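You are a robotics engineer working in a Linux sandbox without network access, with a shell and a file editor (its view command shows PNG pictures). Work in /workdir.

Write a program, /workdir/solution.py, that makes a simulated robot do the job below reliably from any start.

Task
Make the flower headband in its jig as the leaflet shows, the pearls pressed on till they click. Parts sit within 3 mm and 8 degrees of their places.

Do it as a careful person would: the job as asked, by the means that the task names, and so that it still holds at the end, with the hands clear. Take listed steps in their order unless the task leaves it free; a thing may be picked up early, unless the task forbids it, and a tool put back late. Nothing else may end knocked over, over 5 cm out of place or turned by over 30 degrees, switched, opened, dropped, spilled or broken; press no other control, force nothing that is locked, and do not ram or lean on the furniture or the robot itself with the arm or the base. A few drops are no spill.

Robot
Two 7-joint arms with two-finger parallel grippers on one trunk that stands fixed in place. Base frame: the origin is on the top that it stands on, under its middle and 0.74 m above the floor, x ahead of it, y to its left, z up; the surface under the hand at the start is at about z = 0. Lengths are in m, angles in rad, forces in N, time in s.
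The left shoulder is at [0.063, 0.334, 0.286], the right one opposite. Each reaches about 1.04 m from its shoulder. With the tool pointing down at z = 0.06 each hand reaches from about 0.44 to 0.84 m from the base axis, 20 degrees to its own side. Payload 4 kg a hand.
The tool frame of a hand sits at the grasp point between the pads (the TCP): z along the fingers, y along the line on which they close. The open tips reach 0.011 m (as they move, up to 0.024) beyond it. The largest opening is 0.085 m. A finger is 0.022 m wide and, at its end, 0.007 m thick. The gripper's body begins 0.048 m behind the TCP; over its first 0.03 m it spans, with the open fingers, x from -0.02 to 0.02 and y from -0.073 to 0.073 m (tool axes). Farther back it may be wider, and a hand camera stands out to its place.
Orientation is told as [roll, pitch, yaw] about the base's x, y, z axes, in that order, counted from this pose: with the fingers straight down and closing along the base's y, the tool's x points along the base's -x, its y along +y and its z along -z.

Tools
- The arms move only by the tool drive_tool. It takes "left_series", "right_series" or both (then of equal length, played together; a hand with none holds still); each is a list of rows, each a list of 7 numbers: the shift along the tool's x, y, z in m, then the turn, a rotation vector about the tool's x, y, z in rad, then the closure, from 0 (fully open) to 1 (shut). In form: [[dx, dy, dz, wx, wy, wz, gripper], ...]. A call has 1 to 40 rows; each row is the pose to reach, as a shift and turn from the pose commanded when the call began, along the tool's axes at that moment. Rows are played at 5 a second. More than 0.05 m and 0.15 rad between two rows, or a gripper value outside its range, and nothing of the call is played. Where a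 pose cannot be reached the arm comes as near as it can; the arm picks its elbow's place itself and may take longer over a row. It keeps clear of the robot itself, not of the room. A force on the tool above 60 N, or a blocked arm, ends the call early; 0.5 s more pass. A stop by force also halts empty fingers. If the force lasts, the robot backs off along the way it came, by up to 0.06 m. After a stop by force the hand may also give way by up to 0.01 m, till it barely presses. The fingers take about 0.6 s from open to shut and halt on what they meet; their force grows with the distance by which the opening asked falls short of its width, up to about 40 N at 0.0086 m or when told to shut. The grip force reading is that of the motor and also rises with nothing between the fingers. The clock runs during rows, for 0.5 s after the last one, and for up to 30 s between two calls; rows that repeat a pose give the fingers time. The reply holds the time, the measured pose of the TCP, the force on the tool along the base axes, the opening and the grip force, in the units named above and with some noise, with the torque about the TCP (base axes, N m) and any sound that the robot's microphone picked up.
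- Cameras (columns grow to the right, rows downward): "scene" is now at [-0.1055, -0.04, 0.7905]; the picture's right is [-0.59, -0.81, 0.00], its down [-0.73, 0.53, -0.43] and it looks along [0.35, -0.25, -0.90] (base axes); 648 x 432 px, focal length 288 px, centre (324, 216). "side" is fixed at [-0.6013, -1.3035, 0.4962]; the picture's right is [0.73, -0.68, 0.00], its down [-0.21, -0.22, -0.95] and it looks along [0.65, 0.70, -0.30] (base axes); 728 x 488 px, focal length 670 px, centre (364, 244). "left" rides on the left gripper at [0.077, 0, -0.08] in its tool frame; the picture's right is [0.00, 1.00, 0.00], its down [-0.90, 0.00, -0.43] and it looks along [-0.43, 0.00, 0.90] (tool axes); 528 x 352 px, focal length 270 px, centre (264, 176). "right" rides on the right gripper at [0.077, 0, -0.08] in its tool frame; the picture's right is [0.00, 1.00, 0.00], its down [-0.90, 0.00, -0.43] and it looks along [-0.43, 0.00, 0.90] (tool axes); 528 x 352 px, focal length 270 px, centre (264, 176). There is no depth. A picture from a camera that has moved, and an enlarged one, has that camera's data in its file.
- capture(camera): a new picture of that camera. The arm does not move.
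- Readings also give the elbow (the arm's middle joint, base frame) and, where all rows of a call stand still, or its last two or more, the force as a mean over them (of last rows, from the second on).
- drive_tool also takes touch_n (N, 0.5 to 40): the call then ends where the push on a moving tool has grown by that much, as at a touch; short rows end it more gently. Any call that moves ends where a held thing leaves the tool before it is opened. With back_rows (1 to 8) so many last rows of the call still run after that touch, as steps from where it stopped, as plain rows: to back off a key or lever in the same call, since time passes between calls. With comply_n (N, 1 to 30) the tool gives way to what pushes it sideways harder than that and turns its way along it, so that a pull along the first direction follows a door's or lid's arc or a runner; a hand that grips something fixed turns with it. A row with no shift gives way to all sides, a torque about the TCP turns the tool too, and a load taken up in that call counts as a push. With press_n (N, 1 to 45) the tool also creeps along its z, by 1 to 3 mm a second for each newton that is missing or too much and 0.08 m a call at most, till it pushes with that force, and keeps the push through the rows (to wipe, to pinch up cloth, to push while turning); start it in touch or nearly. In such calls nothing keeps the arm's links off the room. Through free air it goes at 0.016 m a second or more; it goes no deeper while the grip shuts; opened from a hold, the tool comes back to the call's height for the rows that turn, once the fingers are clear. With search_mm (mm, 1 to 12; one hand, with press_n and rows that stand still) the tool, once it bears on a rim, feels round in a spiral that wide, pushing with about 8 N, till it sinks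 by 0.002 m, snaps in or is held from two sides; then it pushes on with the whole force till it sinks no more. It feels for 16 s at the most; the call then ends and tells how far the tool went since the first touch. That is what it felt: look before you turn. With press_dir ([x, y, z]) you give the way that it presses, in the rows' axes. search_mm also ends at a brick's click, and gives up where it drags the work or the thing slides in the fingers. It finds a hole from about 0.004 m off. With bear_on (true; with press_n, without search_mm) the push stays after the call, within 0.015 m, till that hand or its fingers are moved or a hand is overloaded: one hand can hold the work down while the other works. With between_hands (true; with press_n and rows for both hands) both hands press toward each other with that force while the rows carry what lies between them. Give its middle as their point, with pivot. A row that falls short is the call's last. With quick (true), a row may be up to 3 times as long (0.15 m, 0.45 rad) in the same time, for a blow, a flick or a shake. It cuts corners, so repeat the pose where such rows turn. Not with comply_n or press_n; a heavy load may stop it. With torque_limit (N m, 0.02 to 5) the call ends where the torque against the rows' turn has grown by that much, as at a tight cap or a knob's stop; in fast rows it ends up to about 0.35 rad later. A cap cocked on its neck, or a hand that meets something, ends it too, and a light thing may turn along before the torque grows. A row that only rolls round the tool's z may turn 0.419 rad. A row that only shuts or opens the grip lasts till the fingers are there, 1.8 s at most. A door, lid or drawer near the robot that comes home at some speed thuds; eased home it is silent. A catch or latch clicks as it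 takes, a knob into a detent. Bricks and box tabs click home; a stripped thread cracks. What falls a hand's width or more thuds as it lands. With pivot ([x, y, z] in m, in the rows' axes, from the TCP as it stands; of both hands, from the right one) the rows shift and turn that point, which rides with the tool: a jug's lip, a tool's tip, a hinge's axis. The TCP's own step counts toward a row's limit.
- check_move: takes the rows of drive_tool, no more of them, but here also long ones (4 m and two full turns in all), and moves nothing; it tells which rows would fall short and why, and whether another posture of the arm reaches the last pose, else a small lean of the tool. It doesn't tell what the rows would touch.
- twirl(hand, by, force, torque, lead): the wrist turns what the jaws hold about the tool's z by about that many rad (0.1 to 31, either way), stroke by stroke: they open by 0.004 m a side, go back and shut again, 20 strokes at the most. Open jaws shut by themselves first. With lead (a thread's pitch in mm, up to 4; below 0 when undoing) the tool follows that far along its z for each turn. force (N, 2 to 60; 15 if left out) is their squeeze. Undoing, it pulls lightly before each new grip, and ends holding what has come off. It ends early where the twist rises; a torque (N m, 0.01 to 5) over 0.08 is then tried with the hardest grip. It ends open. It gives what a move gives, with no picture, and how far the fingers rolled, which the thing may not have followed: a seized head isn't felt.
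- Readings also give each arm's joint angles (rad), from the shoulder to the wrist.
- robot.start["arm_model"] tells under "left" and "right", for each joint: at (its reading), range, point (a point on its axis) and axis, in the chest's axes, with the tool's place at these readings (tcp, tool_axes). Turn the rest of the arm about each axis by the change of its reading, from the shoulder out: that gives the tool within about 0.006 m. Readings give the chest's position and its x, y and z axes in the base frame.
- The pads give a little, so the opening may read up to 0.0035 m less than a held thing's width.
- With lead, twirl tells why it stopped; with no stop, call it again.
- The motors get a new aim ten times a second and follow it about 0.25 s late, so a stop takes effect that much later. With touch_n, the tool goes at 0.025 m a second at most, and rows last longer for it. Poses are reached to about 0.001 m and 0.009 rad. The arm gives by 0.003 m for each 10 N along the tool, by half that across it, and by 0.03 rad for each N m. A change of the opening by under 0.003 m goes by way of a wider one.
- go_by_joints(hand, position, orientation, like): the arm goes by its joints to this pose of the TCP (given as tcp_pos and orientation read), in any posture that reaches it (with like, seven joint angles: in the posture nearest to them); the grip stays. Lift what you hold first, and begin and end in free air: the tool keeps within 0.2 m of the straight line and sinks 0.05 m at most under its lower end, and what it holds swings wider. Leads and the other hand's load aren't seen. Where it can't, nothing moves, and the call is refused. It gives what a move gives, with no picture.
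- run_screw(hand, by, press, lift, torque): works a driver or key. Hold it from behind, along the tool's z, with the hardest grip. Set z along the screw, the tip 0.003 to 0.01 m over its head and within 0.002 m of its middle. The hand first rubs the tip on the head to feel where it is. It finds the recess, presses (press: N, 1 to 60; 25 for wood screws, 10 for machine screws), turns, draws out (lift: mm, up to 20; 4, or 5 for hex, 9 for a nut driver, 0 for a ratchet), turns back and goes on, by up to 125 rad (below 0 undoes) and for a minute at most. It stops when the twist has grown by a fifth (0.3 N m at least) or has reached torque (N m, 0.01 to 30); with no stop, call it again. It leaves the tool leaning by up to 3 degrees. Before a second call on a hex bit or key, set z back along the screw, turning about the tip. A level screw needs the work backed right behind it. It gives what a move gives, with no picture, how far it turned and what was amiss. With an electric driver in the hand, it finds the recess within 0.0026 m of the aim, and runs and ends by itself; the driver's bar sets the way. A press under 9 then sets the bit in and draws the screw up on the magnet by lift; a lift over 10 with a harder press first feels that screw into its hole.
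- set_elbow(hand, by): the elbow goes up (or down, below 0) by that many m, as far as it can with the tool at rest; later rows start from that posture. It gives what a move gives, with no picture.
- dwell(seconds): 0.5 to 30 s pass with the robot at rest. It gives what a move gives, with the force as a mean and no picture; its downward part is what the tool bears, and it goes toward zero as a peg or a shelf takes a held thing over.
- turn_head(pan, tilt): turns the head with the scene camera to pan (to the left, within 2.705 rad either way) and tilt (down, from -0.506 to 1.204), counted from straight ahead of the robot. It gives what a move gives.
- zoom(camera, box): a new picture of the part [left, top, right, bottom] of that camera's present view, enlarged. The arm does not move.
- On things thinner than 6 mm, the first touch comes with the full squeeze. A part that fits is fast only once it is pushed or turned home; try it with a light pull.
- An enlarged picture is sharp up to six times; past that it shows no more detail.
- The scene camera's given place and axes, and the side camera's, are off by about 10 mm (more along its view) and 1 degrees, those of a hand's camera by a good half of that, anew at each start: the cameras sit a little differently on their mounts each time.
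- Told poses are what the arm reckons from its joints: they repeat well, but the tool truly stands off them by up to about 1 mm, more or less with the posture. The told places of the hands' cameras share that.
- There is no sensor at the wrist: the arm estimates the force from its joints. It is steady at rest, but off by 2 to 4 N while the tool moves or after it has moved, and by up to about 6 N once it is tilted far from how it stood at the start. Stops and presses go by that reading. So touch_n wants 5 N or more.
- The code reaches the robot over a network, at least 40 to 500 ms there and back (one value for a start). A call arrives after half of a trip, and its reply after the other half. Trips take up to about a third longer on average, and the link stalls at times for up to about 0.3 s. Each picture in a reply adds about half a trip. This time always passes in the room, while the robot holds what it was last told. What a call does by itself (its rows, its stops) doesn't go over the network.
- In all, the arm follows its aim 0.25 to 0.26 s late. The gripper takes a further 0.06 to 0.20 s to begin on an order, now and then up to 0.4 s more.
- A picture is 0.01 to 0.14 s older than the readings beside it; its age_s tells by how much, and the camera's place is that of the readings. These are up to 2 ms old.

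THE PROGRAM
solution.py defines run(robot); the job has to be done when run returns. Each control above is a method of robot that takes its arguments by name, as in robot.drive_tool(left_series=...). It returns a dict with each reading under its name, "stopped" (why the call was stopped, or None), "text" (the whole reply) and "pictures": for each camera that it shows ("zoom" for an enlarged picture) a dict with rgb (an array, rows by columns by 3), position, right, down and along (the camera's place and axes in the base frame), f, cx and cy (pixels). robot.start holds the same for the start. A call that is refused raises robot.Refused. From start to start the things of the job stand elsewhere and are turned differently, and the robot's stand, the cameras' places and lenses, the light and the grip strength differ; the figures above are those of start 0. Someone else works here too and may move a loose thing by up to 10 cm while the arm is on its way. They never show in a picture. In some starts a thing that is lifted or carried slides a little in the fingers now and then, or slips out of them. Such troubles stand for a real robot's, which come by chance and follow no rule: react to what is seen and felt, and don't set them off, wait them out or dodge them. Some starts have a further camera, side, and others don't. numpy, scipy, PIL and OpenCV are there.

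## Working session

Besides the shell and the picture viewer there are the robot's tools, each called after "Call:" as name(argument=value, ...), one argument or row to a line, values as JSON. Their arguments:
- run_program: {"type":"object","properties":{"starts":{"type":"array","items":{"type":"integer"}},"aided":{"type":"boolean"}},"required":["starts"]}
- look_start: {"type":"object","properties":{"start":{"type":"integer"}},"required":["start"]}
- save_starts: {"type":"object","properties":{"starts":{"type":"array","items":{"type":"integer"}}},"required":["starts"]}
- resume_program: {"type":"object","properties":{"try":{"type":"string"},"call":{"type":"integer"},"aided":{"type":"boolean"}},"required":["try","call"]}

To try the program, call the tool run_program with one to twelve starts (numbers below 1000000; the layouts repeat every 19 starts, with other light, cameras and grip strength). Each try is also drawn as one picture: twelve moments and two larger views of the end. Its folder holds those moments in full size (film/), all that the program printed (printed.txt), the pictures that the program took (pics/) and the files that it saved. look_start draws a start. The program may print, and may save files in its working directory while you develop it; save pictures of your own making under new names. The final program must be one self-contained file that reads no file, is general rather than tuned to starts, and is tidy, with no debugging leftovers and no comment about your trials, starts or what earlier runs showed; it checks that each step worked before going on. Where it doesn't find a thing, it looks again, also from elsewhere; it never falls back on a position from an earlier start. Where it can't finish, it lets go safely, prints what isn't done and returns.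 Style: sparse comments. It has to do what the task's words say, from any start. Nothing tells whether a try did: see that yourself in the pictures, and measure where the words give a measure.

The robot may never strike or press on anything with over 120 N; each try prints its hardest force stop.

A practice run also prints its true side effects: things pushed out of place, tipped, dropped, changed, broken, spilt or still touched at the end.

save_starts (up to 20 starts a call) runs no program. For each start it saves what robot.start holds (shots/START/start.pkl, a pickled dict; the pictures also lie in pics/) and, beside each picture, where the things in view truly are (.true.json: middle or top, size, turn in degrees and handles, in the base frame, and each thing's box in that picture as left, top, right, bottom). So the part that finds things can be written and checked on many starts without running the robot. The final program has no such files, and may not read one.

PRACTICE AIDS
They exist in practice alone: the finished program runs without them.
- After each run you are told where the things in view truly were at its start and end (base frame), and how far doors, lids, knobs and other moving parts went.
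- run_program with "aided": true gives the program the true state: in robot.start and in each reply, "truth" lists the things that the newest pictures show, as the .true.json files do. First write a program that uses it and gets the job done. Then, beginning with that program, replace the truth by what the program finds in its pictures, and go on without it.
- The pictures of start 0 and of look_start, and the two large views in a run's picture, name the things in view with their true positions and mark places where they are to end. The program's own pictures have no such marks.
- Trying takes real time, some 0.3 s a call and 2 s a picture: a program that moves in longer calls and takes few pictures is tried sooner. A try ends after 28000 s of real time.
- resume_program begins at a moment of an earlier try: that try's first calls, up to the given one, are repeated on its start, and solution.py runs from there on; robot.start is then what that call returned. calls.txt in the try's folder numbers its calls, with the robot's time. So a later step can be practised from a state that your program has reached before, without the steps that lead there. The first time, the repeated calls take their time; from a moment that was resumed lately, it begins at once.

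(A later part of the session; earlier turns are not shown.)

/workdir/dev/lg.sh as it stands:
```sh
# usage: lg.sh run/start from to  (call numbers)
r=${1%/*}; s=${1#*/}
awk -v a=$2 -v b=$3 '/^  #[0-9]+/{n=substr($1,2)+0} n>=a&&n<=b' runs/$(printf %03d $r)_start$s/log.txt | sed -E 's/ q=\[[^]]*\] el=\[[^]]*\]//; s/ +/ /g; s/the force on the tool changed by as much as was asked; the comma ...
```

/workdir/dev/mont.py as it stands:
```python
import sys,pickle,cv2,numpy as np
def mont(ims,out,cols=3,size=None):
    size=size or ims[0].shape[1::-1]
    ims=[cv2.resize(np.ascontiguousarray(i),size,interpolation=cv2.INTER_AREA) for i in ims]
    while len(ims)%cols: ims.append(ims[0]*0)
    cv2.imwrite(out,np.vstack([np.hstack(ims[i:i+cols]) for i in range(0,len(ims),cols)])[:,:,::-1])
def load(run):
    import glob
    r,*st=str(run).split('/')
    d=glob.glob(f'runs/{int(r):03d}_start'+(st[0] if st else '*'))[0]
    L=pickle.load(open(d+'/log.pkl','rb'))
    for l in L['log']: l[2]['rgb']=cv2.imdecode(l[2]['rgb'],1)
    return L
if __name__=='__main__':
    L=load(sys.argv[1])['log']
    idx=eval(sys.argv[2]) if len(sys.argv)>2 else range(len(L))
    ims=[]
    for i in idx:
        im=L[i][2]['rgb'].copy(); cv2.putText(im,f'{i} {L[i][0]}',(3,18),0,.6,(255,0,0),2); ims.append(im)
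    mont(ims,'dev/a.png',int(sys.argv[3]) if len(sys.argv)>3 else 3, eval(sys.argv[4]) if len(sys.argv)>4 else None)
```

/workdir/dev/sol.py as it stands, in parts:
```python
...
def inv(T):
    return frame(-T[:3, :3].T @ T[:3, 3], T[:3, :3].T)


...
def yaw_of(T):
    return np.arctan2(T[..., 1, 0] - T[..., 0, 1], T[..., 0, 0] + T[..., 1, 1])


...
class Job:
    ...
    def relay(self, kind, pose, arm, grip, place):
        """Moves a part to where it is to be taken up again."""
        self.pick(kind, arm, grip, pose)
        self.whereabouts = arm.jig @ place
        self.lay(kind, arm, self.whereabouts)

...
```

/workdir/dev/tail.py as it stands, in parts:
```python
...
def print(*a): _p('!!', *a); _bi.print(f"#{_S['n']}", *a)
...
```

```bash
cd /workdir && cat dev/tail.py && cat dev/dbg.py && cat runs/021_start27/printed.txt | cut -c1-200 | head -60
```

```text
# ======== development logging only
import pickle as _pk, time as _tm, traceback as _tb, sys as _sys, builtins as _bi
np.set_printoptions(precision=2, suppress=True, linewidth=220)
_LOG = []; _S = {'tag': '', 'truth': [], 't': 0, 'n': 0}; _OUT = open('log.txt', 'w', buffering=1)
def _p(*a): _bi.print(*a, file=_OUT)
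def print(*a): _p('!!', *a); _bi.print(f"#{_S['n']}", *a)
_NAMES = {'band': 'headband', 'green': 'leaf ring', 'pink': 'large petal ring', 'white': 'small petal ring', 'yellow': 'small petal ring', 'blue': 'medium petal ring', 'purple': 'medium petal ring', 'pearl': 'snap pearl', 'ball': 'snap pearl'}
def _near(kind, p):
    c = [t for t in _S['truth'] if t['name'] == _NAMES.get(kind)]
    if not c: return None, None
    t = min(c, key=lambda t: norm(np.array(t['centre']) - p)); q = np.array(t['centre'])
    if kind == 'band': q = q - 0.022 * heading(deg(t['yaw'] + 90)) - [0, 0, .019]
    return t, q
def _truth(kind, p):
    t, q = _near(kind, p)
    return f" | truth d={(p - q) * 1000} yaw={t['yaw']} tilt={t['tilt']}" if t else ''
class _Spy:
    def __init__(s, r): s._r = r; s.start = r.start; s.Refused = r.Refused; s.n = 0
    def __getattr__(s, name):
        def call(**kw):
            try: r = getattr(s._r, name)(**kw)
            except s.Refused as e: _p(f'  refused {name}: {e}'); raise
            s.n += 1; _S['n'] = s.n
            _S['truth'] = r.get('truth', _S['truth']); _S['t'] = r.get('time_s', _S['t'])
            who = _sys._getframe(2).f_code.co_name
            if name == 'drive_tool':
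                h = 'left' if 'left_series' in kw else 'right'; opts = {k: v for k, v in kw.items() if 'series' not in k}
                odd = [l for l in r['text'].split('\n') if ' out of reach' in l or 'heard' in l or 'short' in l or 'search' in l or 'felt' in l]
                _p(f"  #{s.n} t={r['time_s']} {h[0]} n={len(kw[h + '_series'])} p={np.array(r[h + '_tcp_pos']) * 1000} w={r[h + '_width'] * 1000:.1f} F={r[h + '_ft_force']} q={np.array(r[h + '_joint angles'])} el={np.array(r[h + '_elbow'])} {opts or ''} {r['stopped'] or ''} {odd or ''}")
                if 'search_mm' in kw: _p(r['text'])
            elif name == 'check_move':
                if 'every row is in' not in r['text']: _p(f"  #{s.n} check: {r['text'][:300]}")
            elif name in ('zoom', 'capture'):
                p = r['pictures']['zoom' if name == 'zoom' else kw['camera']]
                _LOG.append((f"{_S['tag']} {who}", kw['camera'], {**p, 'rgb': cv2.imencode('.png', p['rgb'])[1]}, {'call': s.n, 'truth': _S['truth']})); _p(f"  #{s.n} pic {len(_LOG) - 1} {kw['camera']} {who}")
            else: _p(f"  #{s.n} {name} {kw} {r['stopped']}")
            return r
        return call
_refine = refine; _measure = measure; _FITS = []
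def _vid(v): return next((i for i, l in list(enumerate(_LOG))[::-1] if np.allclose(l[2]['position'], v.told[:3, 3]) and l[2]['f'] == v.f), None)
def refine(kind, views, pose, spread, *a, **k):
    before = [v.pose.copy() for v in views]
    f = _refine(kind, views, pose, spread, *a, **k); d = step_to(pose, f.pose); who = _sys._getframe(1).f_code.co_name
    _S.setdefault('shares', []).append(round(float(f.share), 2))
    if who == 'measure': return f
    _FITS.append(dict(kind=kind, who=who, views=[(_vid(v), b, v.hand) for v, b in zip(views, before)], pose=pose, spread=spread, a=a, k=k, out=tuple(f)))
    _p(f"    fit{len(_FITS) - 1} {who} {kind} x{len(views)} p={f.pose[:3, 3] * 1000} yaw={np.degrees(yaw_of(f.pose)):.1f} d={d[:3] * 1000} {np.degrees(d[3:])} share={f.share:.2f}", f.fix * 1000 if len(f.fix) else '', _truth(kind, f.pose[:3, 3]))
    return f
def measure(kind, view, pose, *a, **k):
    _S['shares'] = []; who = _sys._getframe(2).f_code.co_name
    r = _measure(kind, view, pose, *a, **k); q = pose if r is None else r; d = step_to(pose, q)
    _FITS.append(dict(kind=kind, who=who, views=[(_vid(view), view.pose.copy(), view.hand)], pose=pose, spread=None, a=a, k=k, out=(q, 0 if r is None else 1)))
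    _p(f"    fit{len(_FITS) - 1} {who} {kind} {'NONE ' if r is None else ''}p={q[:3, 3] * 1000} yaw={np.degrees(yaw_of(q)):.1f} tilt={np.degrees(tilt_of(q)):.1f} d={d[:3] * 1000} {np.degrees(d[3:])} shares={_S['shares']}", _truth(kind, q[:3, 3]))
    return r
def _wrap(cls, name, before=None, after=None):
    fn = getattr(cls, name)
    def w(self, *a, **k):
        if before: before(self, *a, **k)
        r = fn(self, *a, **k)
        if after: after(self, r, *a, **k)
        return r
    setattr(cls, name, w)
def _step(job, kind, post):
    _S['tag'] = kind; _p(f"== {kind} {post} t={_S['t']} call={job.robot.n} leads", [(round(float(s), 2), *(p[:2, 3] * 1000).round().astype(int).tolist()) for s, p in job.leads[kind]])
_wrap(Job, 'do_step', _step)
_wrap(Job, 'plan', after=lambda job, c, kind, pose, *a: _p(f"  plan {c[0].side} lean={np.degrees(tilt_of(c[1].hold @ DOWN)):.0f} hold={c[1].hold[:3, 3] * 1000} w={c[1].width} twist={np.degrees(c[0].twist(pose @ c[1].hold)):.0f}->{np.degrees(c[0].twist(job.room.jig @ c[2] @ c[1].hold)):.0f}"))
def _where(job, kind, pose):
    t, q = _near(kind, pose[:3, 3])
    return f"at {apply(inv(job.room.jig), pose[:3, 3]) * 1000} tilt {np.degrees(tilt_of(pose)):.0f}" + (f" (true {t['tilt']}, off {(pose[:3, 3] - q) * 1000})" if t else '')
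_wrap(Job, 'drag_clear', after=lambda job, r, kind, pose, tried: print('dragged', kind, _where(job, kind, pose), 'way', job.room.jig[:3, :3].T @ r))
_wrap(Job, 'locate', after=lambda job, r, kind, post: job.has_fallen(kind, r) and print('found', kind, _where(job, kind, r)))
_wrap(Job, 'straighten', after=lambda job, r, part: r and print('straightened', part.kind, part.post))
_wrap(Arm, 'go', after=lambda arm, r, pose, *a, **k: _p(f"      err={(arm.pose[:3, 3] - pose[:3, 3]) * 1000} {np.degrees(step_to(pose, arm.pose)[3:])}"))
def _score(job):
    jig = job.room.jig; out = []; level = {p: 0 for p in POSTS}
    for kind, post in [('band', None)] + STEPS:
        goal = jig[:3, 3] if kind == 'band' else apply(jig, post_foot(post) + UP * (BAND_H + RING_H * level[post] + foot_of(kind)))
        if post: level[post] += 1
        t, q = _near(kind, goal)
        if not t: out.append(f'{kind}:?'); continue
        dy = 0 if kind == 'pearl' else np.degrees(wrap(deg(t['yaw']) - yaw_of(jig) + pi / 2, 2 * pi / (RINGS[kind].petals if post else 1)))
        out.append(f"{kind[:3]} {norm((q - goal)[:2]) * 1000:.1f}/{(q - goal)[2] * 1000:.0f}/{dy:.0f}/{t['tilt']}")
    return '; '.join(out)
_run = run
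def run(robot):
    t0 = _tm.time(); c0 = _tm.process_time(); jobs = []
    _wrap(Job, 'make', lambda job: jobs.append(job))
    spy = _Spy(robot)
    try:
        _run(spy)
        if 'truth' in robot.start:
            spy.capture(camera='scene'); print('SCORE', _score(jobs[0]))
    except BaseException:
        _p(_tb.format_exc()); raise
    finally:
        j = jobs[0]
        _pk.dump(dict(log=_LOG, fits=_FITS, grey={**{a.side: a.grey for a in j.arms}, 'scene': j.scene_grey}, fix={a.side: a.fix for a in j.arms}, jig=j.room.jig, leaflet=j.room.leaflet), open('log.pkl', 'wb'))
        print(f'END todo={len(j.todo)} real={_tm.time() - t0:.0f}s cpu={_tm.process_time() - c0:.0f}s')
import cv2,numpy as np,pickle
import sol
from sol import *
from mont import mont
def overlay(v,kind,T,k=1.0,covered=()):
    im=np.clip(v.rgb*160,0,255).astype(np.uint8); im=cv2.resize(im,None,fx=k,fy=k,interpolation=cv2.INTER_CUBIC)
    sh=SHAPES[kind]; loc,_,_=sh.outline(apply(inv(T),v.eye)); P=apply(T,loc); ok=v.shows(P)&~hidden_by(P,v.eye,covered)
    for (x,y),o in zip((v.project(P)+.5)*k-.5,ok):
        if abs(x)<5000 and abs(y)<5000: cv2.circle(im,(int(x*16),int(y*16)),14,(0,0,255) if o else (255,160,0),-1,cv2.LINE_AA,4)
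    return im
np.set_printoptions(precision=2,suppress=True,linewidth=200)
from mont import load
def views_of(L,n):
    F=L['fits'][n]; out=[]
    for i,pose,hand in F['views']:
        tag,cam,p,x=L['log'][i]
        v=View(p,L['grey'][cam],L['fix'].get(cam,np.zeros(6))); v.hand=hand
        if 'fix' not in F['k']: v.pose=pose
        out.append(v)
    return out
def show(L,n,k=1.0):
    F=L['fits'][n]; v=views_of(L,n)[-1]; im=overlay(v,F['kind'],F['out'][0],k,F['k'].get('covered',()))
    cv2.putText(im,f"{n} {F['who']} {F['out'][1]:.2f}",(3,18),0,.6,(255,0,0),2); return im
if __name__=='__main__':
    import sys
    ims=[]; cols=3; k=1
    for a in sys.argv[1:]:
        if a[0]=='c': cols=int(a[1:]); continue
        if a[0]=='k': k=float(a[1:]); continue
        r,ns=a.split(':'); L=load(r)
        for n in ns.split(','):
            if n[0]=='p':
                im=L['log'][int(n[1:])][2]['rgb'].copy(); im=cv2.resize(im,(int(528*k),int(352*k))); cv2.putText(im,f"{n} {L['log'][int(n[1:])][0]}",(3,18),0,.6,(255,0,0),2); ims.append(im)
            else: ims.append(show(L,int(n),k))
    mont(ims,'dev/a.png',cols)
#93 straightened band jig
#115 blue (right): it slipped out of the fingers; looking again
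#122 UNWIND left [ 0.   -0.64  1.02  1.64  0.56  1.84 -2.04]
#124     -> [-1.74 -0.07  0.16  1.61  0.01  1.59 -1.21] 174.9
#124 UNWIND right [-0.17 -0.5   1.09  1.64  0.44  1.73 -1.84]
#126     -> [-1.78 -0.06  0.14  1.61  0.    1.59 -1.2 ] 182.0
#139 found blue at [ 31.99 -27.15   9.33] tilt 22 (true 22, off [ 1.56 -0.18 -0.67])
#146 dragged blue at [ 31.99 -27.15   9.33] tilt 22 (true 22, off [ 1.56 -0.18 -0.67]) way [-0.87  0.5  -0.  ]
#152 UNWIND right [-3.07  0.63 -2.03  1.58  0.57  1.82 -1.14]
#154     -> [-1.98 -0.06 -0.05  1.6   0.    1.59 -0.31] 237.4
#167 found blue at [ 31.68 -26.56   9.08] tilt 22 (true 21, off [ 1.25  0.41 -0.92])
#168 FACE blue 21 seen False 
#220 relay green right tip 90 [-8.    0.   26.65]
#250 dragged green at [-8.    0.   26.65] tilt 90 (true 114, off [-3.46 11.92  0.65]) way [-0.5  -0.87 -0.  ]
#262 found green at [ -5.11 -17.84   3.  ] tilt 0 (true 180, off [0.45 1.09 0.  ])
#263 FACE green 180 seen True 
#267 relay green right tip 90 [-8.    0.   26.65]
#275 green (middle): it slipped out of the fingers; looking again
#288 found green at [ -5.25 -16.31   3.  ] tilt 0 (true 180, off [ 1.31 -0.38  0.  ])
#289 FACE green 180 seen True 
#290 relay green right tip 90 [-8.    0.   26.65]
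#298 green (middle): it slipped out of the fingers; looking again
#312 found green at [ -4.57 -14.57   3.  ] tilt 0 (true 180, off [ 0.99 -0.64  0.  ])
#321 dragged green at [ -4.57 -14.57   3.  ] tilt 0 (true 180, off [ -3.01 -12.64   0.  ]) way [0.26 0.97 0.  ]
#333 found green at [-0.7   1.59  3.  ] tilt 0
#334 FACE green None seen True 
#338 relay green right tip 90 [-8.    0.   26.65]
#346 green (middle): it slipped out of the fingers; looking again
#359 found green at [0.87 3.43 3.  ] tilt 0 (true 180, off [ 1.41 -0.64  0.  ])
#360 FACE green 180 seen True 
#361 relay green right tip 90 [-8.    0.   26.65]
#370 green (middle): it slipped out of the fingers; looking again
#383 found green at [ 0.46 -1.41  3.  ] tilt 0 (true 180, off [ 1.   -0.48  0.  ])
#389 dragged green at [ 0.46 -1.41  3.  ] tilt 0 (true 180, off [20.    0.52  0.  ]) way [-1.  0. -0.]
#405 found green at [-18.08  -1.79   3.  ] tilt 0
#406 FACE green None seen True 
#407 relay green right tip 90 [-8.    0.   26.65]
#416 green (middle): it slipped out of the fingers; looking again
#429 found green at [-21.93  -1.92   3.  ] tilt 0
#430 FACE green None seen True 
#431 relay green right tip 90 [-8.    0.   26.65]
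#439 green (middle): it slipped out of the fingers; looking again
#450 UNWIND right [-2.15 -0.05 -0.2   1.6  -0.02  1.59  1.23]
#452     -> [-1.93 -0.06  0.01  1.61 -0.01  1.59  1.22] 633.5
#456 found green at [-22.22  -4.13   3.  ] tilt 0
#462 dragged green at [-22.22  -4.13   3.  ] tilt 0 (true 180, off [-14.67  -4.22   0.  ]) way [0.97 0.26 0.  ]
#472 UNWIND right [-3.06  0.62 -2.01  1.58  0.56  1.81  0.39]
#474     -> [-1.99 -0.05 -0.07  1.61 -0.01  1.59  1.21] 670.4
#479 found green at [-6.44  1.45  3.  ] tilt 0 (true 180, off [0.1  0.38 0.  ])
#488 dragged green at [-6.44  1.45  3.  ] tilt 0 (true 180, off [-13.9   10.38   0.  ]) way [ 0.87 -0.5   0.  ]
#510 straightened band jig
#519 UNWIND right [-3.05  0.64 -2.04  1.58  0.58  1.84  0.36]
#521     -> [-1.85 -0.06  0.07  1.61  0.01  1.59  1.19] 742.7
#526 found green at [ 9.79 -9.01  3.  ] tilt 0 (true 180, off [ 1.35 -0.07  0.  ])
#527 FACE green 180 seen True 
#528 relay green right tip 90 [-8.    0.   26.65]
#536 green (middle): it slipped out of the fingers; looking again
#554 found green at [  7.3  -10.21   3.  ] tilt 0 (true 180, off [ 0.85 -0.27  0.  ])
#555 FACE green 180 seen True 
#556 relay green right tip 90 [-8.    0.   26.65]
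```

```bash
cd /workdir && sh dev/lg.sh 21/27 260 276 190; echo ------; sh dev/lg.sh 21/27 218 232 190; echo -----;  sh dev/lg.sh 21/27 358 371 190
```

```text
 #260 t=401.0 l n=4 p=[ 262.5 -327.5 140.1] w=85.1 F=[-0.1, 0.2, 0.7] 
 #261 pic 61 left inspect
 #262 pic 62 left inspect
 fit494 _fmeasure green p=[ 266.45 -392.91 15.34] yaw=-5.3 tilt=0.0 d=[-0.02 -0.84 -1.66] [0 0. -0.03] shares=[1.0, 1.0, 1.0] | truth d=[0.45 1.09 0.34] yaw=-95.0 tilt=180
!! found green at [ -5.11 -17.84 3. ] tilt 0 (true 180, off [0.45 1.09 0. ])
 #263 pic 63 left is_overturned
!! FACE green 180 seen True 
 #265 t=407.5 l n=20 p=[275.7 330.9 352.2] w=85.1 F=[-1.2, -1.1, 0.6] 
 #266 t=412.1 l n=19 p=[-39.5 601. 402.6] w=85.1 F=[0.2, -1.4, 0.1] 
 plan right lean=34 hold=[-4.49 0. 19.9 ] w=0.0533 twist=-54->139
!! relay green right tip 90 [-8. 0. 26.65]
 #269 t=416.1 r n=14 p=[ 265.3 -396.2 98. ] w=65.1 F=[-2.0, 3.1, -1.4] 
 #270 pic 64 right grasp
 fit495 _fmeasure green p=[ 266.12 -394.33 15. ] yaw=-5.0 tilt=0.0 d=[-0.2 -1.44 0 ] [ 0. 0 0.26] shares=[0.95, 0.94, 0.95] | truth d=[ 0.12 -0.33 0 ] yaw=-95.0 tilt=180
 #271 t=417.9 r n=3 p=[ 264.8 -399.3 67.4] w=64.9 F=[-1.8, 3.4, 0.6] 
 err=[ 0.6 -0.06 -0.1 ] [-0.13 0.02 -0.2 ]
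 #272 t=419.2 r n=3 p=[ 264.4 -399.3 55.5] w=64.9 F=[-0.7, 3.4, 0.0] 
 err=[ 0.2 -0.06 0. ] [-0.13 0.02 -0.2 ]
 #273 t=421.1 r n=6 p=[ 263.9 -399.2 37.7] w=64.9 F=[0.1, 2.5, -0.3] {'touch_n': 8} 
 err=[-0.3 0.04 0.2 ] [0.16 0.02 0.23]
 #274 t=423.4 r n=3 p=[ 263.6 -399.4 39.6] w=51.9 F=[0.3, 1.9, 2.4] 
 #275 t=424.6 r n=4 p=[ 263.4 -400.2 41.9] w=44.4 F=[-0.8, 3.5, -2.5] stopped in row 3 (right hand): the held thing left the tool; the commanded pose is now the measured one 
!! green (middle): it slipped out of the fingers; looking again
 #276 t=426.1 r n=3 p=[ 263.4 -400.2 41.9] w=61.6 F=[-1.1, 3.3, -2.9] 
------
 #218 pic 53 right inspect
 #219 pic 54 right inspect
 fit487 _fmeasure green p=[ 239.27 -636.3 23.24] yaw=20.4 tilt=0.0 d=[-0.68 -1.04 6.24] [ 0. 0 0.04] shares=[1.0, 1.0, 1.0] | truth d=[ 1.27 -1.3 0.24] yaw=-115.0 tilt=0
 plan right lean=34 hold=[-4.49 0. 19.9 ] w=0.0533 twist=-37->139
!! relay green right tip 90 [-8. 0. 26.65]
 #222 t=333.6 r n=9 p=[ 236.7 -641.4 105.2] w=65.1 F=[-1.8, 4.5, -2.3] 
 #223 pic 55 right grasp
 fit488 _fmeasure green p=[ 238.4 -636.37 23. ] yaw=65.2 tilt=0.0 d=[-0.42 0.76 0 ] [0 0. -0.16] shares=[0.93, 0.93, 0.9] | truth d=[ 0.4 -1.37 0 ] yaw=-115.0 tilt=0
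 #224 t=335.4 r n=3 p=[ 236. -640.6 75.2] w=65.1 F=[-2.7, 2.6, 0.8] 
 err=[-0.38 0.59 -0.33] [-0.04 0.02 0.1 ]
 #225 t=336.7 r n=3 p=[ 236.1 -640.9 63.8] w=65.1 F=[0.1, 3.2, -1.0] 
 err=[-0.28 0.29 0.27] [0.07 0.02 0.1 ]
 #226 t=338.6 r n=6 p=[ 236.3 -641.1 45.3] w=65.1 F=[0.0, 3.5, -1.1] {'touch_n': 8} 
 err=[-0.08 0.09 -0.23] [-0.04 0.02 0.1 ]
 #227 t=340.6 r n=3 p=[ 236.4 -641.2 45.6] w=52.8 F=[-0.3, 3.4, -0.2] 
 #228 t=342.1 r n=4 p=[ 236.2 -641.1 54.1] w=52.8 F=[-2.5, 2.1, -1.4] 
 err=[-0.18 0.09 0.57] [-0.12 0.08 -0.18]
 #229 t=343.6 r n=4 p=[ 236.6 -640.9 93. ] w=52.8 F=[-2.6, 2.4, 0.1] 
 err=[ 0.33 0.24 -0.33] [-0.05 0.03 -0.07]
 #231 t=347.8 r n=16 p=[ 196.9 -637.1 100.6] w=52.8 F=[-1.1, -0.4, -1.5] 
 #232 t=351.7 r n=16 p=[ 255.3 -393.8 106.8] w=52.8 F=[0.2, 2.8, -2.6] 
-----
 #358 pic 96 right inspect
 #359 pic 97 right inspect
 fit521 _fmeasure green p=[ 272.41 -371.64 17. ] yaw=-4.5 tilt=0.0 d=[ 0.79 0.19 0 ] [0 0. -0.03] shares=[1.0, 1.0, 1.0] | truth d=[ 1.41 -0.64 2. ] yaw=-95.0 tilt=180
!! found green at [0.87 3.43 3. ] tilt 0 (true 180, off [ 1.41 -0.64 0. ])
 #360 pic 98 right is_overturned
!! FACE green 180 seen True 
 plan right lean=34 hold=[-4.49 0. 19.9 ] w=0.0533 twist=23->138
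!! relay green right tip 90 [-8. 0. 26.65]
 #363 t=528.4 r n=12 p=[ 275.1 -265.4 120. ] w=65.1 F=[0.0, 1.0, -0.2] 
 #364 t=531.2 r n=11 p=[ 276.3 -371. 97.4] w=65.1 F=[-1.9, 0.2, -0.6] 
 #365 pic 99 right grasp
 fit522 _fmeasure green p=[ 273.31 -371.35 15. ] yaw=175.5 tilt=0.0 d=[-0.88 -0.35 0 ] [0 0. -0.] shares=[0.96, 0.96, 0.9] | truth d=[ 2.31 -0.35 0 ] yaw=-95.0 tilt=180
 #366 t=533.0 r n=3 p=[ 276.2 -369.7 67. ] w=65.1 F=[-0.6, -0.3, -0.7] 
 err=[-0.73 0.18 -0.45] [-0.1 0.02 -0.31]
 #367 t=534.3 r n=3 p=[ 277.2 -369.7 55.2] w=65.1 F=[-0.1, -0.2, 1.1] 
 err=[ 0.27 0.18 -0.25] [ 0.19 -0.09 0.11]
 #368 t=536.2 r n=6 p=[ 277.2 -369.6 37.9] w=65.1 F=[-0.6, -0.8, -1.6] {'touch_n': 8} 
 err=[0.27 0.28 0.45] [ 0.31 -0.09 0.11]
 #369 t=538.5 r n=3 p=[ 277.4 -369.4 39.4] w=52.8 F=[-0.5, 1.5, 4.7] 
 #370 t=539.8 r n=3 p=[ 276.4 -370.2 44.7] w=44.9 F=[-0.8, -0.7, -0.8] stopped in row 3 (right hand): the held thing left the tool; the commanded pose is now the measured one 
!! green (middle): it slipped out of the fingers; looking again
 #371 t=541.3 r n=3 p=[ 276.3 -370.2 44.6] w=62.0 F=[-0.7, -0.9, -0.7] 
```

```bash
cd /workdir && for f in runs/019_* runs/020_* runs/021_*; do grep -H -A2 "FACE green 1[0-9][0-9]\|FACE green None" $f/printed.txt | grep -v "^--" | sed 's#runs/##; s#/printed.txt##' | cut -c1-110 | grep -v "021_start27"; done; echo; for f in runs/020_* runs/021_*; do echo $f $(grep -c "relay.*tip 90" $f/printed.txt) $(grep -A1 "relay.*tip 90" $f/printed.txt | grep -c slipped); done
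```

```text
020_start20:#352 FACE green 180 seen True 
020_start20-#353 relay green right tip 90 [-8.    0.   26.65]
020_start20-#376 dragged green at [-8.    0.   26.65] tilt 90 (true 69, off [ 9.33 -6.83  0.65]) way [-0.5   0
020_start27:#327 FACE green 180 seen True 
020_start27-#328 relay green right tip 90 [-8.    0.   26.65]
020_start27-#337 green (middle): it slipped out of the fingers; looking again
020_start27:#351 FACE green None seen True 
020_start27-#352 relay green right tip 90 [-8.    0.   26.65]
020_start27-#379 dragged green at [-8.   -0.   26.65] tilt 90 (true 2, off [ 9.43 13.94 22.65]) way [-0.26 -0.
020_start30:#424 FACE green 180 seen True 
020_start30-#425 relay green right tip 90 [-8.    0.   26.65]
020_start30-#437 green (middle): it slipped out of the fingers; looking again
020_start33:#296 FACE green 180 seen True 
020_start33-#301 relay green right tip 90 [-8.    0.   26.65]
020_start33-#329 dragged green at [-8.   -0.   26.65] tilt 90 (true 69, off [-11.84   9.73   0.65]) way [ 0.26
020_start35:#240 FACE green 180 seen True 
020_start35-#244 relay green right tip 90 [-8.    0.   26.65]
020_start35-#267 dragged green at [-8.    0.   26.65] tilt 90 (true 70, off [3.31 8.47 0.65]) way [-0.71 -0.71
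021_start23:#185 FACE green 180 seen True 
021_start23-#193 relay green right tip 90 [-8.    0.   26.65]
021_start23-#218 dragged green at [-8.22  0.28 26.65] tilt 90 (true 70, off [ 9.67 -0.16  0.65]) way [-0.86  0

runs/020_start19 6 0
runs/020_start20 4 0
runs/020_start21 5 1
runs/020_start22 4 0
runs/020_start23 7 0
runs/020_start24 7 0
runs/020_start25 8 0
runs/020_start27 7 2
runs/020_start29 7 0
runs/020_start30 8 1
runs/020_start33 4 0
runs/020_start35 6 0
runs/021_start19 2 0
runs/021_start20 11 0
runs/021_start22 6 0
runs/021_start23 6 0
runs/021_start26 2 0
runs/021_start27 10 9
runs/021_start28 2 0
runs/021_start29 4 0
runs/021_start30 0 0
runs/021_start31 6 0
runs/021_start34 4 0
runs/021_start37 2 0
```

```bash
cd /workdir && sh dev/lg.sh 21/23 193 203 170; echo ------; sh dev/lg.sh 20/35 244 253 170; echo -----;  sh dev/lg.sh 20/30 425 438 170; echo ----; sh dev/lg.sh 20/27 328 338 170; echo ---;  sh dev/lg.sh 20/27 352 362 170
```

```text
 #195 t=267.7 r n=12 p=[ 265. -300.9 318.5] w=65.3 F=[1.2, 0.5, 0.0] 
 #196 t=271.3 r n=11 p=[241.7 21.2 95.2] w=65.3 F=[0.8, 0.7, 1.3] 
 #197 pic 46 right grasp
 fit38 _fmeasure green p=[239.69 26.54 15. ] yaw=74.1 tilt=0.0 d=[0.77 0.67 0. ] [0. 0. 0.12] shares=[0.95, 0.99, 0.93] | truth d=[-0.31 1.54 0. ] yaw=-151.0 tilt=180
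 #198 t=272.9 r n=3 p=[240.5 22.6 65.2] w=65.3 F=[1.3, 1.3, -0.2] 
 err=[-0.78 0.76 0.26] [-0.11 0.02 0.18]
 #199 t=274.2 r n=3 p=[241.8 21.2 53.2] w=65.3 F=[1.5, 1.4, 1.7] 
 err=[ 0.52 -0.64 0.26] [ 0.23 0.19 -0.25]
 #200 t=276.0 r n=6 p=[240.7 22. 34.9] w=65.3 F=[0.6, 2.2, 1.9] {'touch_n': 8} 
 err=[-0.58 0.16 -0.04] [-0.12 0.02 0.08]
 #201 t=277.4 r n=3 p=[241.3 22. 35.8] w=54.8 F=[0.4, 0.6, 2.8] 
 #202 t=278.9 r n=4 p=[240.8 22.6 42.8] w=54.8 F=[0.1, 0.4, -0.9] 
 err=[-0.48 0.76 -0.14] [-0.06 0.02 0.08]
 #203 t=280.5 r n=5 p=[241.4 22. 91. ] w=54.8 F=[-1.5, 0.3, -0.7] 
 err=[ 0.41 -0.3 0.07] [-0.02 0.01 0.03]
------
 #246 t=338.0 r n=15 p=[ 262. -401.5 94.6] w=66.0 F=[0.6, 0.0, 2.6] 
 #247 pic 53 right grasp
 fit43 _fmeasure green p=[ 262.2 -394.38 15. ] yaw=-55.0 tilt=0.0 d=[ 0.25 -0.54 0 ] [0 0 0.18] shares=[0.99, 0.95, 0.9] | truth d=[ 0.2 -1.38 0 ] yaw=-100.0 tilt=180
 #248 t=339.4 r n=3 p=[ 262.4 -401.6 65.3] w=66.0 F=[1.8, -0.4, 3.1] 
 err=[ 0.46 -0.1 0.24] [ 0.13 0.02 -0.06]
 #249 t=340.6 r n=3 p=[ 261.4 -401.5 52.7] w=66.0 F=[1.2, -0.6, 4.4] 
 err=[-0.54 0 -0.36] [ 0.13 0.02 -0.06]
 #250 t=342.4 r n=6 p=[ 261.7 -401.6 34.6] w=66.0 F=[1.9, -1.3, 2.7] {'touch_n': 8} 
 err=[-0.24 -0.1 -0.46] [ 0.13 0.02 -0.06]
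 #251 t=344.0 r n=3 p=[ 261.6 -401.8 35. ] w=54.0 F=[1.8, -1.5, 2.3] 
 #252 t=345.4 r n=4 p=[ 261.8 -401.8 42.4] w=54.0 F=[0.2, -0.3, 2.6] 
 err=[-0.14 -0.3 -0.66] [ 0.13 0.02 -0.06]
 #253 t=347.0 r n=5 p=[ 262.4 -402.1 90.3] w=54.0 F=[1.0, 2.0, 1.4] 
 err=[ 0.54 -0.42 -0.35] [0.12 0.01 0.07]
-----
 #427 t=460.1 r n=10 p=[252.7 116. 94.8] w=65.1 F=[0.5, 0.7, 0.6] 
 #428 pic 73 right grasp
 fit56 _fmeasure green p=[251.93 107.93 15. ] yaw=147.8 tilt=0.0 d=[-0.52 -0.07 0 ] [0 0 -0.03] shares=[0.96, 0.98, 0.95] | truth d=[-0.07 0.93 0 ] yaw=58.0 tilt=180
 #429 t=461.9 r n=3 p=[253.4 115.1 65. ] w=65.1 F=[0.7, 0.0, 0.0] 
 err=[-0.11 0.07 -0.01] [0.33 0.02 0.15]
 #430 t=463.2 r n=3 p=[254.1 114.8 53.2] w=65.1 F=[-0.1, 0.4, 0.7] 
 err=[ 0.59 -0.23 0.19] [0.33 0.08 0.15]
 #431 t=465.1 r n=6 p=[253.8 115. 34.7] w=65.1 F=[-0.7, -0.7, 0.3] {'touch_n': 8} 
 err=[ 0.29 -0.03 -0.31] [-0.29 -0.38 -0.09]
 #432 t=466.7 r n=3 p=[253.6 115.7 37.1] w=51.9 F=[-0.6, 1.6, 3.9] 
 #433 t=468.2 r n=4 p=[253.4 116.3 43.3] w=49.9 F=[0.1, 2.9, -0.5] 
 err=[-0.11 1.27 0.29] [-0.29 0.08 -0.09]
 #434 t=469.9 r n=5 p=[253.2 115.4 90.6] w=49.9 F=[-0.3, 0.0, -0.2] 
 err=[-0.24 -0.39 -0.17] [-0.12 -0.25 -0.13]
 #436 t=473.0 r n=11 p=[180.9 190.4 104.8] w=49.9 F=[-0.2, 1.5, 1.8] 
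 #437 t=475.6 r n=10 p=[242. 130. 107.2] w=49.5 F=[-0.4, 0.4, 0.8] 
!! green (middle): it slipped out of the fingers; looking again
 #438 t=477.5 r n=3 p=[242.1 130. 107.2] w=61.6 F=[-0.5, 0.9, 1.2] 
----
 #330 t=448.8 r n=14 p=[ 192.1 -487.6 120.6] w=65.1 F=[-0.8, 1.5, -0.3] 
 #331 t=452.1 r n=13 p=[ 250.5 -395.4 98.1] w=65.1 F=[-0.7, 1.7, 0.0] 
 #332 pic 97 right grasp
 fit524 _fmeasure green p=[ 248.42 -389.01 15. ] yaw=-76.0 tilt=0.0 d=[ 1.2 -1.25 0 ] [ 0. 0 0.04] shares=[0.97, 0.97, 0.9] | truth d=[ 0.42 -1.01 0 ] yaw=-31.0 tilt=180
 #333 t=453.9 r n=3 p=[ 249.8 -396.4 67.7] w=65.1 F=[-2.5, 2.4, 0.4] 
 err=[-0.2 0.09 0.08] [-0.19 0.02 -0.11]
 #334 t=455.2 r n=3 p=[ 249.9 -396.8 55. ] w=65.1 F=[-1.3, 2.2, -0.1] 
 err=[-0.1 -0.31 -0.62] [0.1 0.02 0.32]
 #335 t=457.2 r n=6 p=[ 249.9 -396.7 37.8] w=65.1 F=[-0.1, 2.0, -0.4] {'touch_n': 8} 
 err=[-0.1 -0.21 0.18] [-0.24 0.02 -0.01]
 #336 t=459.4 r n=3 p=[ 250.5 -396.9 39.9] w=50.8 F=[-0.4, 1.3, 4.9] 
 #337 t=460.8 r n=4 p=[ 250.2 -396.3 44.1] w=44.4 F=[-0.5, 1.9, -0.4] stopped in row 4 (right hand): the held thing left the tool; the commanded pose is now the measured 
!! green (middle): it slipped out of the fingers; looking again
 #338 t=462.5 r n=3 p=[ 250.2 -396.3 44.1] w=61.2 F=[-0.7, 2.2, -0.4] 
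---
 #354 t=475.9 r n=7 p=[ 248.6 -392.4 97.6] w=65.1 F=[-0.9, 4.9, -3.7] 
 #355 pic 106 right grasp
 fit531 _fmeasure green p=[ 251.05 -384.71 15. ] yaw=-74.2 tilt=0.0 d=[-0.18 -0.68 0. ] [0. 0. 0.03] shares=[0.95, 0.98, 0.96] 
 #356 t=477.7 r n=3 p=[ 248.4 -391.6 67.9] w=65.1 F=[-0.1, 2.8, -1.9] 
 err=[0.17 0.4 0.29] [-0.25 0.02 -0.11]
 #357 t=479.0 r n=3 p=[ 248.4 -391.9 55.2] w=65.1 F=[-2.2, 3.5, -1.0] 
 err=[ 0.17 0.1 -0.41] [-0.3 -0.03 -0.02]
 #358 t=480.9 r n=6 p=[ 248. -391.8 37.8] w=65.1 F=[-1.7, 2.6, 1.2] {'touch_n': 8} 
 err=[-0.23 0.2 0.19] [-0.25 -0.03 -0.11]
 #359 t=482.6 r n=3 p=[ 247.9 -391.8 37.7] w=53.7 F=[-1.9, 2.7, 1.7] 
 #360 t=483.9 r n=3 p=[ 248.3 -391.8 45.3] w=53.7 F=[-2.1, 1.7, -0.9] 
 err=[ 0.07 0.2 -0.31] [0.04 0.02 0.32]
 #361 t=485.6 r n=5 p=[ 247.8 -391.7 93.8] w=53.7 F=[-0.9, 1.5, -0.9] 
 err=[-0.47 0.18 -0.04] [-0.1 -0.33 -0.3 ]
```

```bash
cd /workdir && sh dev/lg.sh 21/22 628 640 190; echo -----; grep -n -A14 "FOOT" runs/021_start20/printed.txt | cut -c1-150; for s in 26 30 34; do echo == $s; grep -A8 "FOOT" runs/021_start$s/printed.txt | cut -c1-150; done
```

```text
 #628 t=955.1 l n=13 p=[483.1 -80.9 97.1] w=84.7 F=[-1.8, 0.0, 1.7] 
 #629 pic 131 left side_views
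!! found pearl at [227.04 -2.28 -5. ] tilt 0 (true 0, off [-0.68 0.45 0. ])
 plan left lean=6 hold=[-2.45 -0.66 31.09] w=0 twist=-119->-117
 #632 t=959.3 l n=2 p=[495.1 -76.9 97.3] w=0.0 F=[-0.6, -0.5, 1.0] 
 #633 t=961.1 l n=5 p=[493.8 -77.4 50.3] w=0.0 F=[-1.5, 1.4, -0.5] 
 err=[-0.77 0.04 0.43] [-0.02 0.1 -0.18]
 #634 t=963.6 l n=9 p=[494.6 -77.3 36.8] w=0.0 F=[-0.3, -1.1, 2.2] {'touch_n': 5} stopped in row 9 (left hand): the force on the tool changed by as much as was asked; the commanded pose now 
 err=[0.03 0.14 1.93] [-0.02 0.1 -0.18]
 #635 t=967.5 l n=16 p=[477.4 -83.1 35.8] w=0.0 F=[0.3, 0.5, 6.1] {'press_n': 6} 
!! dragged pearl at [227.04 -2.28 -5. ] tilt 0 (true 19, off [ 1.32 1.45 -1. ]) way [-0.97 -0.26 0. ]
 #636 t=969.4 l n=6 p=[476.7 -82.5 93.2] w=0.0 F=[-1.9, 0.5, -0.5] 
 err=[-0.7 0.6 -2.6] [-0.11 0.29 0.06]
 #638 t=972.7 l n=11 p=[430. -30. 112.7] w=85.1 F=[-0.4, -1.3, 0.1] 
 #639 t=975.6 l n=11 p=[466.6 -59.4 131.7] w=85.1 F=[-1.1, -0.2, 1.3] 
 #640 pic 132 left inspect
-----
69:#1071 FOOT
70-#1071 relay pearl right tip 0 [161.73 -21.25   2.  ]
71-#1087 pearl (middle): made-up; looking again
72-#1091 UNWIND right [-2.97  0.72 -2.1   1.59  0.64  1.89  0.25]
73-#1093     -> [-1.89 -0.06  0.04  1.62  0.    1.58  1.2 ] 1733.1
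74-#1108 found pearl at [164.73 -19.87  -5.  ] tilt 0 (true 0, off [0.3  0.77 0.  ])
75-#1114 dragged pearl at [164.73 -19.87  -5.  ] tilt 0 (true 0, off [ 8.3  93.77  0.  ]) way [-1.  0. -0.]
76-#1118 UNWIND left [-3.02  0.67 -2.07  1.6   0.61  1.85  0.31]
77-#1120     -> [-1.89 -0.06  0.03  1.62  0.01  1.58  1.2 ] 1791.5
78-#1135 found pearl at [ 156.49 -113.57   -5.  ] tilt 0 (true 0, off [0.36 0.04 0.  ])
79-#1141 dragged pearl at [ 156.49 -113.57   -5.  ] tilt 0 (true 0, off [16.36  2.04  0.  ]) way [-1.  0. -0.]
80-#1146 UNWIND left [-2.99  0.71 -2.11  1.6   0.64  1.89  0.26]
81-#1148     -> [-1.85 -0.07  0.07  1.62  0.01  1.58  1.2 ] 1851.3
82-#1163 found pearl at [ 138.46 -113.92   -5.  ] tilt 0 (true 0, off [0.33 0.63 0.  ])
83-#1205 SCORE ban 2.7/-0/-0/0; blu 3.2/-0/-0/0; pur 1.7/-0/-0/0; gre 2.5/-0/-0/0; yel 3.1/-0/-0/0; yel 1.7/-0/-0/0; pin 2.5/-0/-1/0; whi 2.5/-0/2/0; 
== 26
#1287 FOOT
#1287 relay pearl left tip 0 [188.64 -16.5    2.  ]
#1304 pearl (middle): made-up; looking again
#1320 found pearl at [189.04 -17.65  -5.  ] tilt 0 (true 0, off [0.51 1.3  0.  ])
#1326 dragged pearl at [189.04 -17.65  -5.  ] tilt 0 (true 23, off [ 3.51  1.3  -2.  ]) way [-1.    0.01  0.  ]
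#1342 found pearl at [192.84 -18.41  -5.  ] tilt 0 (true 0, off [0.32 0.58 0.  ])
#1348 dragged pearl at [192.84 -18.41  -5.  ] tilt 0 (true 30, off [ 4.32  3.58 -2.  ]) way [-0.97 -0.25  0.  ]
#1364 found pearl at [193.33 -19.44  -5.  ] tilt 0 (true 0, off [0.82 0.56 0.  ])
#1364 pearl (middle): no hand can take it to its place; looking again
== 30
#505 FOOT
#505 relay pearl left tip 0 [169.93 -80.96   2.  ]
#521 pearl (middle): made-up; looking again
#525 UNWIND left [-2.95  0.74 -2.13  1.59  0.66  1.93  0.21]
#527     -> [-2.   -0.06 -0.07  1.62  0.    1.58  1.21] 686.6
#542 found pearl at [171.3  -81.27  -5.  ] tilt 0 (true 0, off [0.52 0.7  0.  ])
#549 dragged pearl at [171.3  -81.27  -5.  ] tilt 0 (true 17, off [ 2.52  0.7  -1.  ]) way [-1.  0.  0.]
#553 UNWIND left [-2.98  0.71 -2.1   1.6   0.64  1.89  0.25]
#555     -> [-1.87 -0.06  0.05  1.62  0.01  1.58  1.2 ] 745.8
== 34
#907 FOOT
#907 relay pearl right tip 0 [215.64 -79.17   2.  ]
#926 pearl (middle): made-up; looking again
#1087 found pearl at [216.77 -81.45  -5.  ] tilt 0 (true 0, off [-0.43  1.47  0.  ])
#1094 dragged pearl at [216.77 -81.45  -5.  ] tilt 0 (true 22, off [ 3.57  1.47 -2.  ]) way [-1.   -0.01 -0.  ]
#1097 UNWIND left [-2.88  0.82 -2.2   1.6   0.7   1.99  0.1 ]
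#1099     -> [-2.   -0.06 -0.07  1.62 -0.01  1.58  1.21] 1837.8
#1214 found pearl at [217.26 -81.5   -5.  ] tilt 0 (true 0, off [-0.93  0.43  0.  ])
#1214 pearl (middle): no hand can take it to its place; looking again
```

```bash
cd /workdir && cat dev/z3.py; python3 - <<'E'
import sys; sys.path.insert(0,'dev')
from dbg import *
for s in ('21/22','21/26','21/30','21/34','21/20'):
    L=load(s); print(s, (inv(L['jig'])@L['leaflet'])[:3,3]*1000, np.degrees(yaw_of(inv(L['jig'])@L['leaflet'])), L['jig'][:3,3]*1000, np.degrees(yaw_of(L['jig'])))
E
```

```text
from dbg import *
class R:
    class Refused(Exception): pass
L=load('20/20'); r=R(); r.start=pickle.load(open('shots/20/start.pkl','rb')); job=Job(r)
job.room.jig,job.room.leaflet=L['jig'],L['leaflet']
p=apply(L['jig'],[.1678,.056,-.005]); print(p, apply(inv(L['leaflet']),p), L['leaflet'][:3,3], np.degrees(yaw_of(L['leaflet'])))
G=grips_for('pearl'); c=[job.room.clearance((frame(p)@g.hold)[None],hand_spheres(g.gape))[0] for g in G]; print(max(c))
mont([L['log'][i][2]['rgb'] for i in (739,742,743,744)],'dev/a.png',2)
for a in job.arms: a.jig=L['jig']; a.can_follow=lambda p:True
for k,post in job.todo[:10]: job.made.append(Placed(k,post,inv(L['jig'])@job.goals(k,post)[0]))
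for back in (0,.008,.016,.024,.032):
    pose=frame(p-[back,0,0]); inward=(L['jig']-pose)[:3,3]*(1,1,0)
    D=drags_for('pearl',pose,job.obstacles('pearl'),0.008*inward/(norm(inward)+.01)); ok=[]
    for d,g in D[:4]:
        try: arm,grip,_=job.plan('pearl',pose,[shifted(pose,d)],g); ok.append((arm.side[0],(d*1000).round()[:2].tolist(),round(np.degrees(tilt_of(grip.hold@DOWN)))))
        except Trouble: ok.append(None)
    try: job.plan('pearl',pose,job.goals('pearl','middle')); pk=True
    except Trouble: pk=False
    print(back,job.is_hemmed_in('pearl',pose),pk,ok)
21/22 [222.  65. -12.] 13.521803965087413 [269.28 -75.1   12.  ] -0.04495551332752678
21/26 [200. -12. -12.] 10.771606548459465 [270.29  25.88  12.  ] 0.6257978283579141
21/30 [182. -63. -12.] -0.22918311805234293 [270.21 125.94  12.  ] 0.010041529091990475
21/34 [228. -89. -12.] 2.062648062470948 [ 269.23 -374.97   12.  ] -0.29174752372825724
21/20 [174. -44. -12.] 0.6875493541569744 [272.51 -74.89  12.  ] 0.18303492916461458
```

```bash
cd /workdir && python3 dev/dbg.py c3 k1 21/22:p127,p128,p129,p130,p131,p132; ls runs/021_start22 runs/021_start22/film; grep -n "pic 1[2-4][0-9] " runs/021_start22/log.txt | head -40
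```

```text
runs/021_start22:
calls.txt
film
film.png
log.pkl
log.txt
pics
printed.txt
solution.py

runs/021_start22/film:
00_0s.png
01_52s.png
02_92s.png
03_154s.png
04_244s.png
05_379s.png
06_525s.png
07_721s.png
08_890s.png
09_1098s.png
10_1251s.png
11_1401s.png
796:  #568 pic 120 left inspect
797:  #569 pic 121 left inspect
801:  #573 pic 122 left grasp
815:  #582 pic 123 left thread
837:  #594 pic 124 left inspect
838:  #595 pic 125 left inspect
845:  #600 pic 126 left grasp
873:  #618 pic 127 left inspect
874:  #619 pic 128 left inspect
877:  #622 pic 129 left side_views
879:  #625 pic 130 left side_views
882:  #629 pic 131 left side_views
896:  #640 pic 132 left inspect
897:  #641 pic 133 left inspect
900:  #644 pic 134 left side_views
902:  #647 pic 135 left side_views
905:  #651 pic 136 left side_views
912:  #656 pic 137 left inspect
913:  #657 pic 138 left inspect
916:  #660 pic 139 left side_views
918:  #663 pic 140 left side_views
921:  #667 pic 141 left side_views
935:  #677 pic 142 left inspect
936:  #678 pic 143 left inspect
939:  #681 pic 144 left side_views
941:  #684 pic 145 left side_views
944:  #688 pic 146 left side_views
965:  #704 pic 147 left inspect
966:  #705 pic 148 left inspect
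968:  #706 pic 149 left inspect
```

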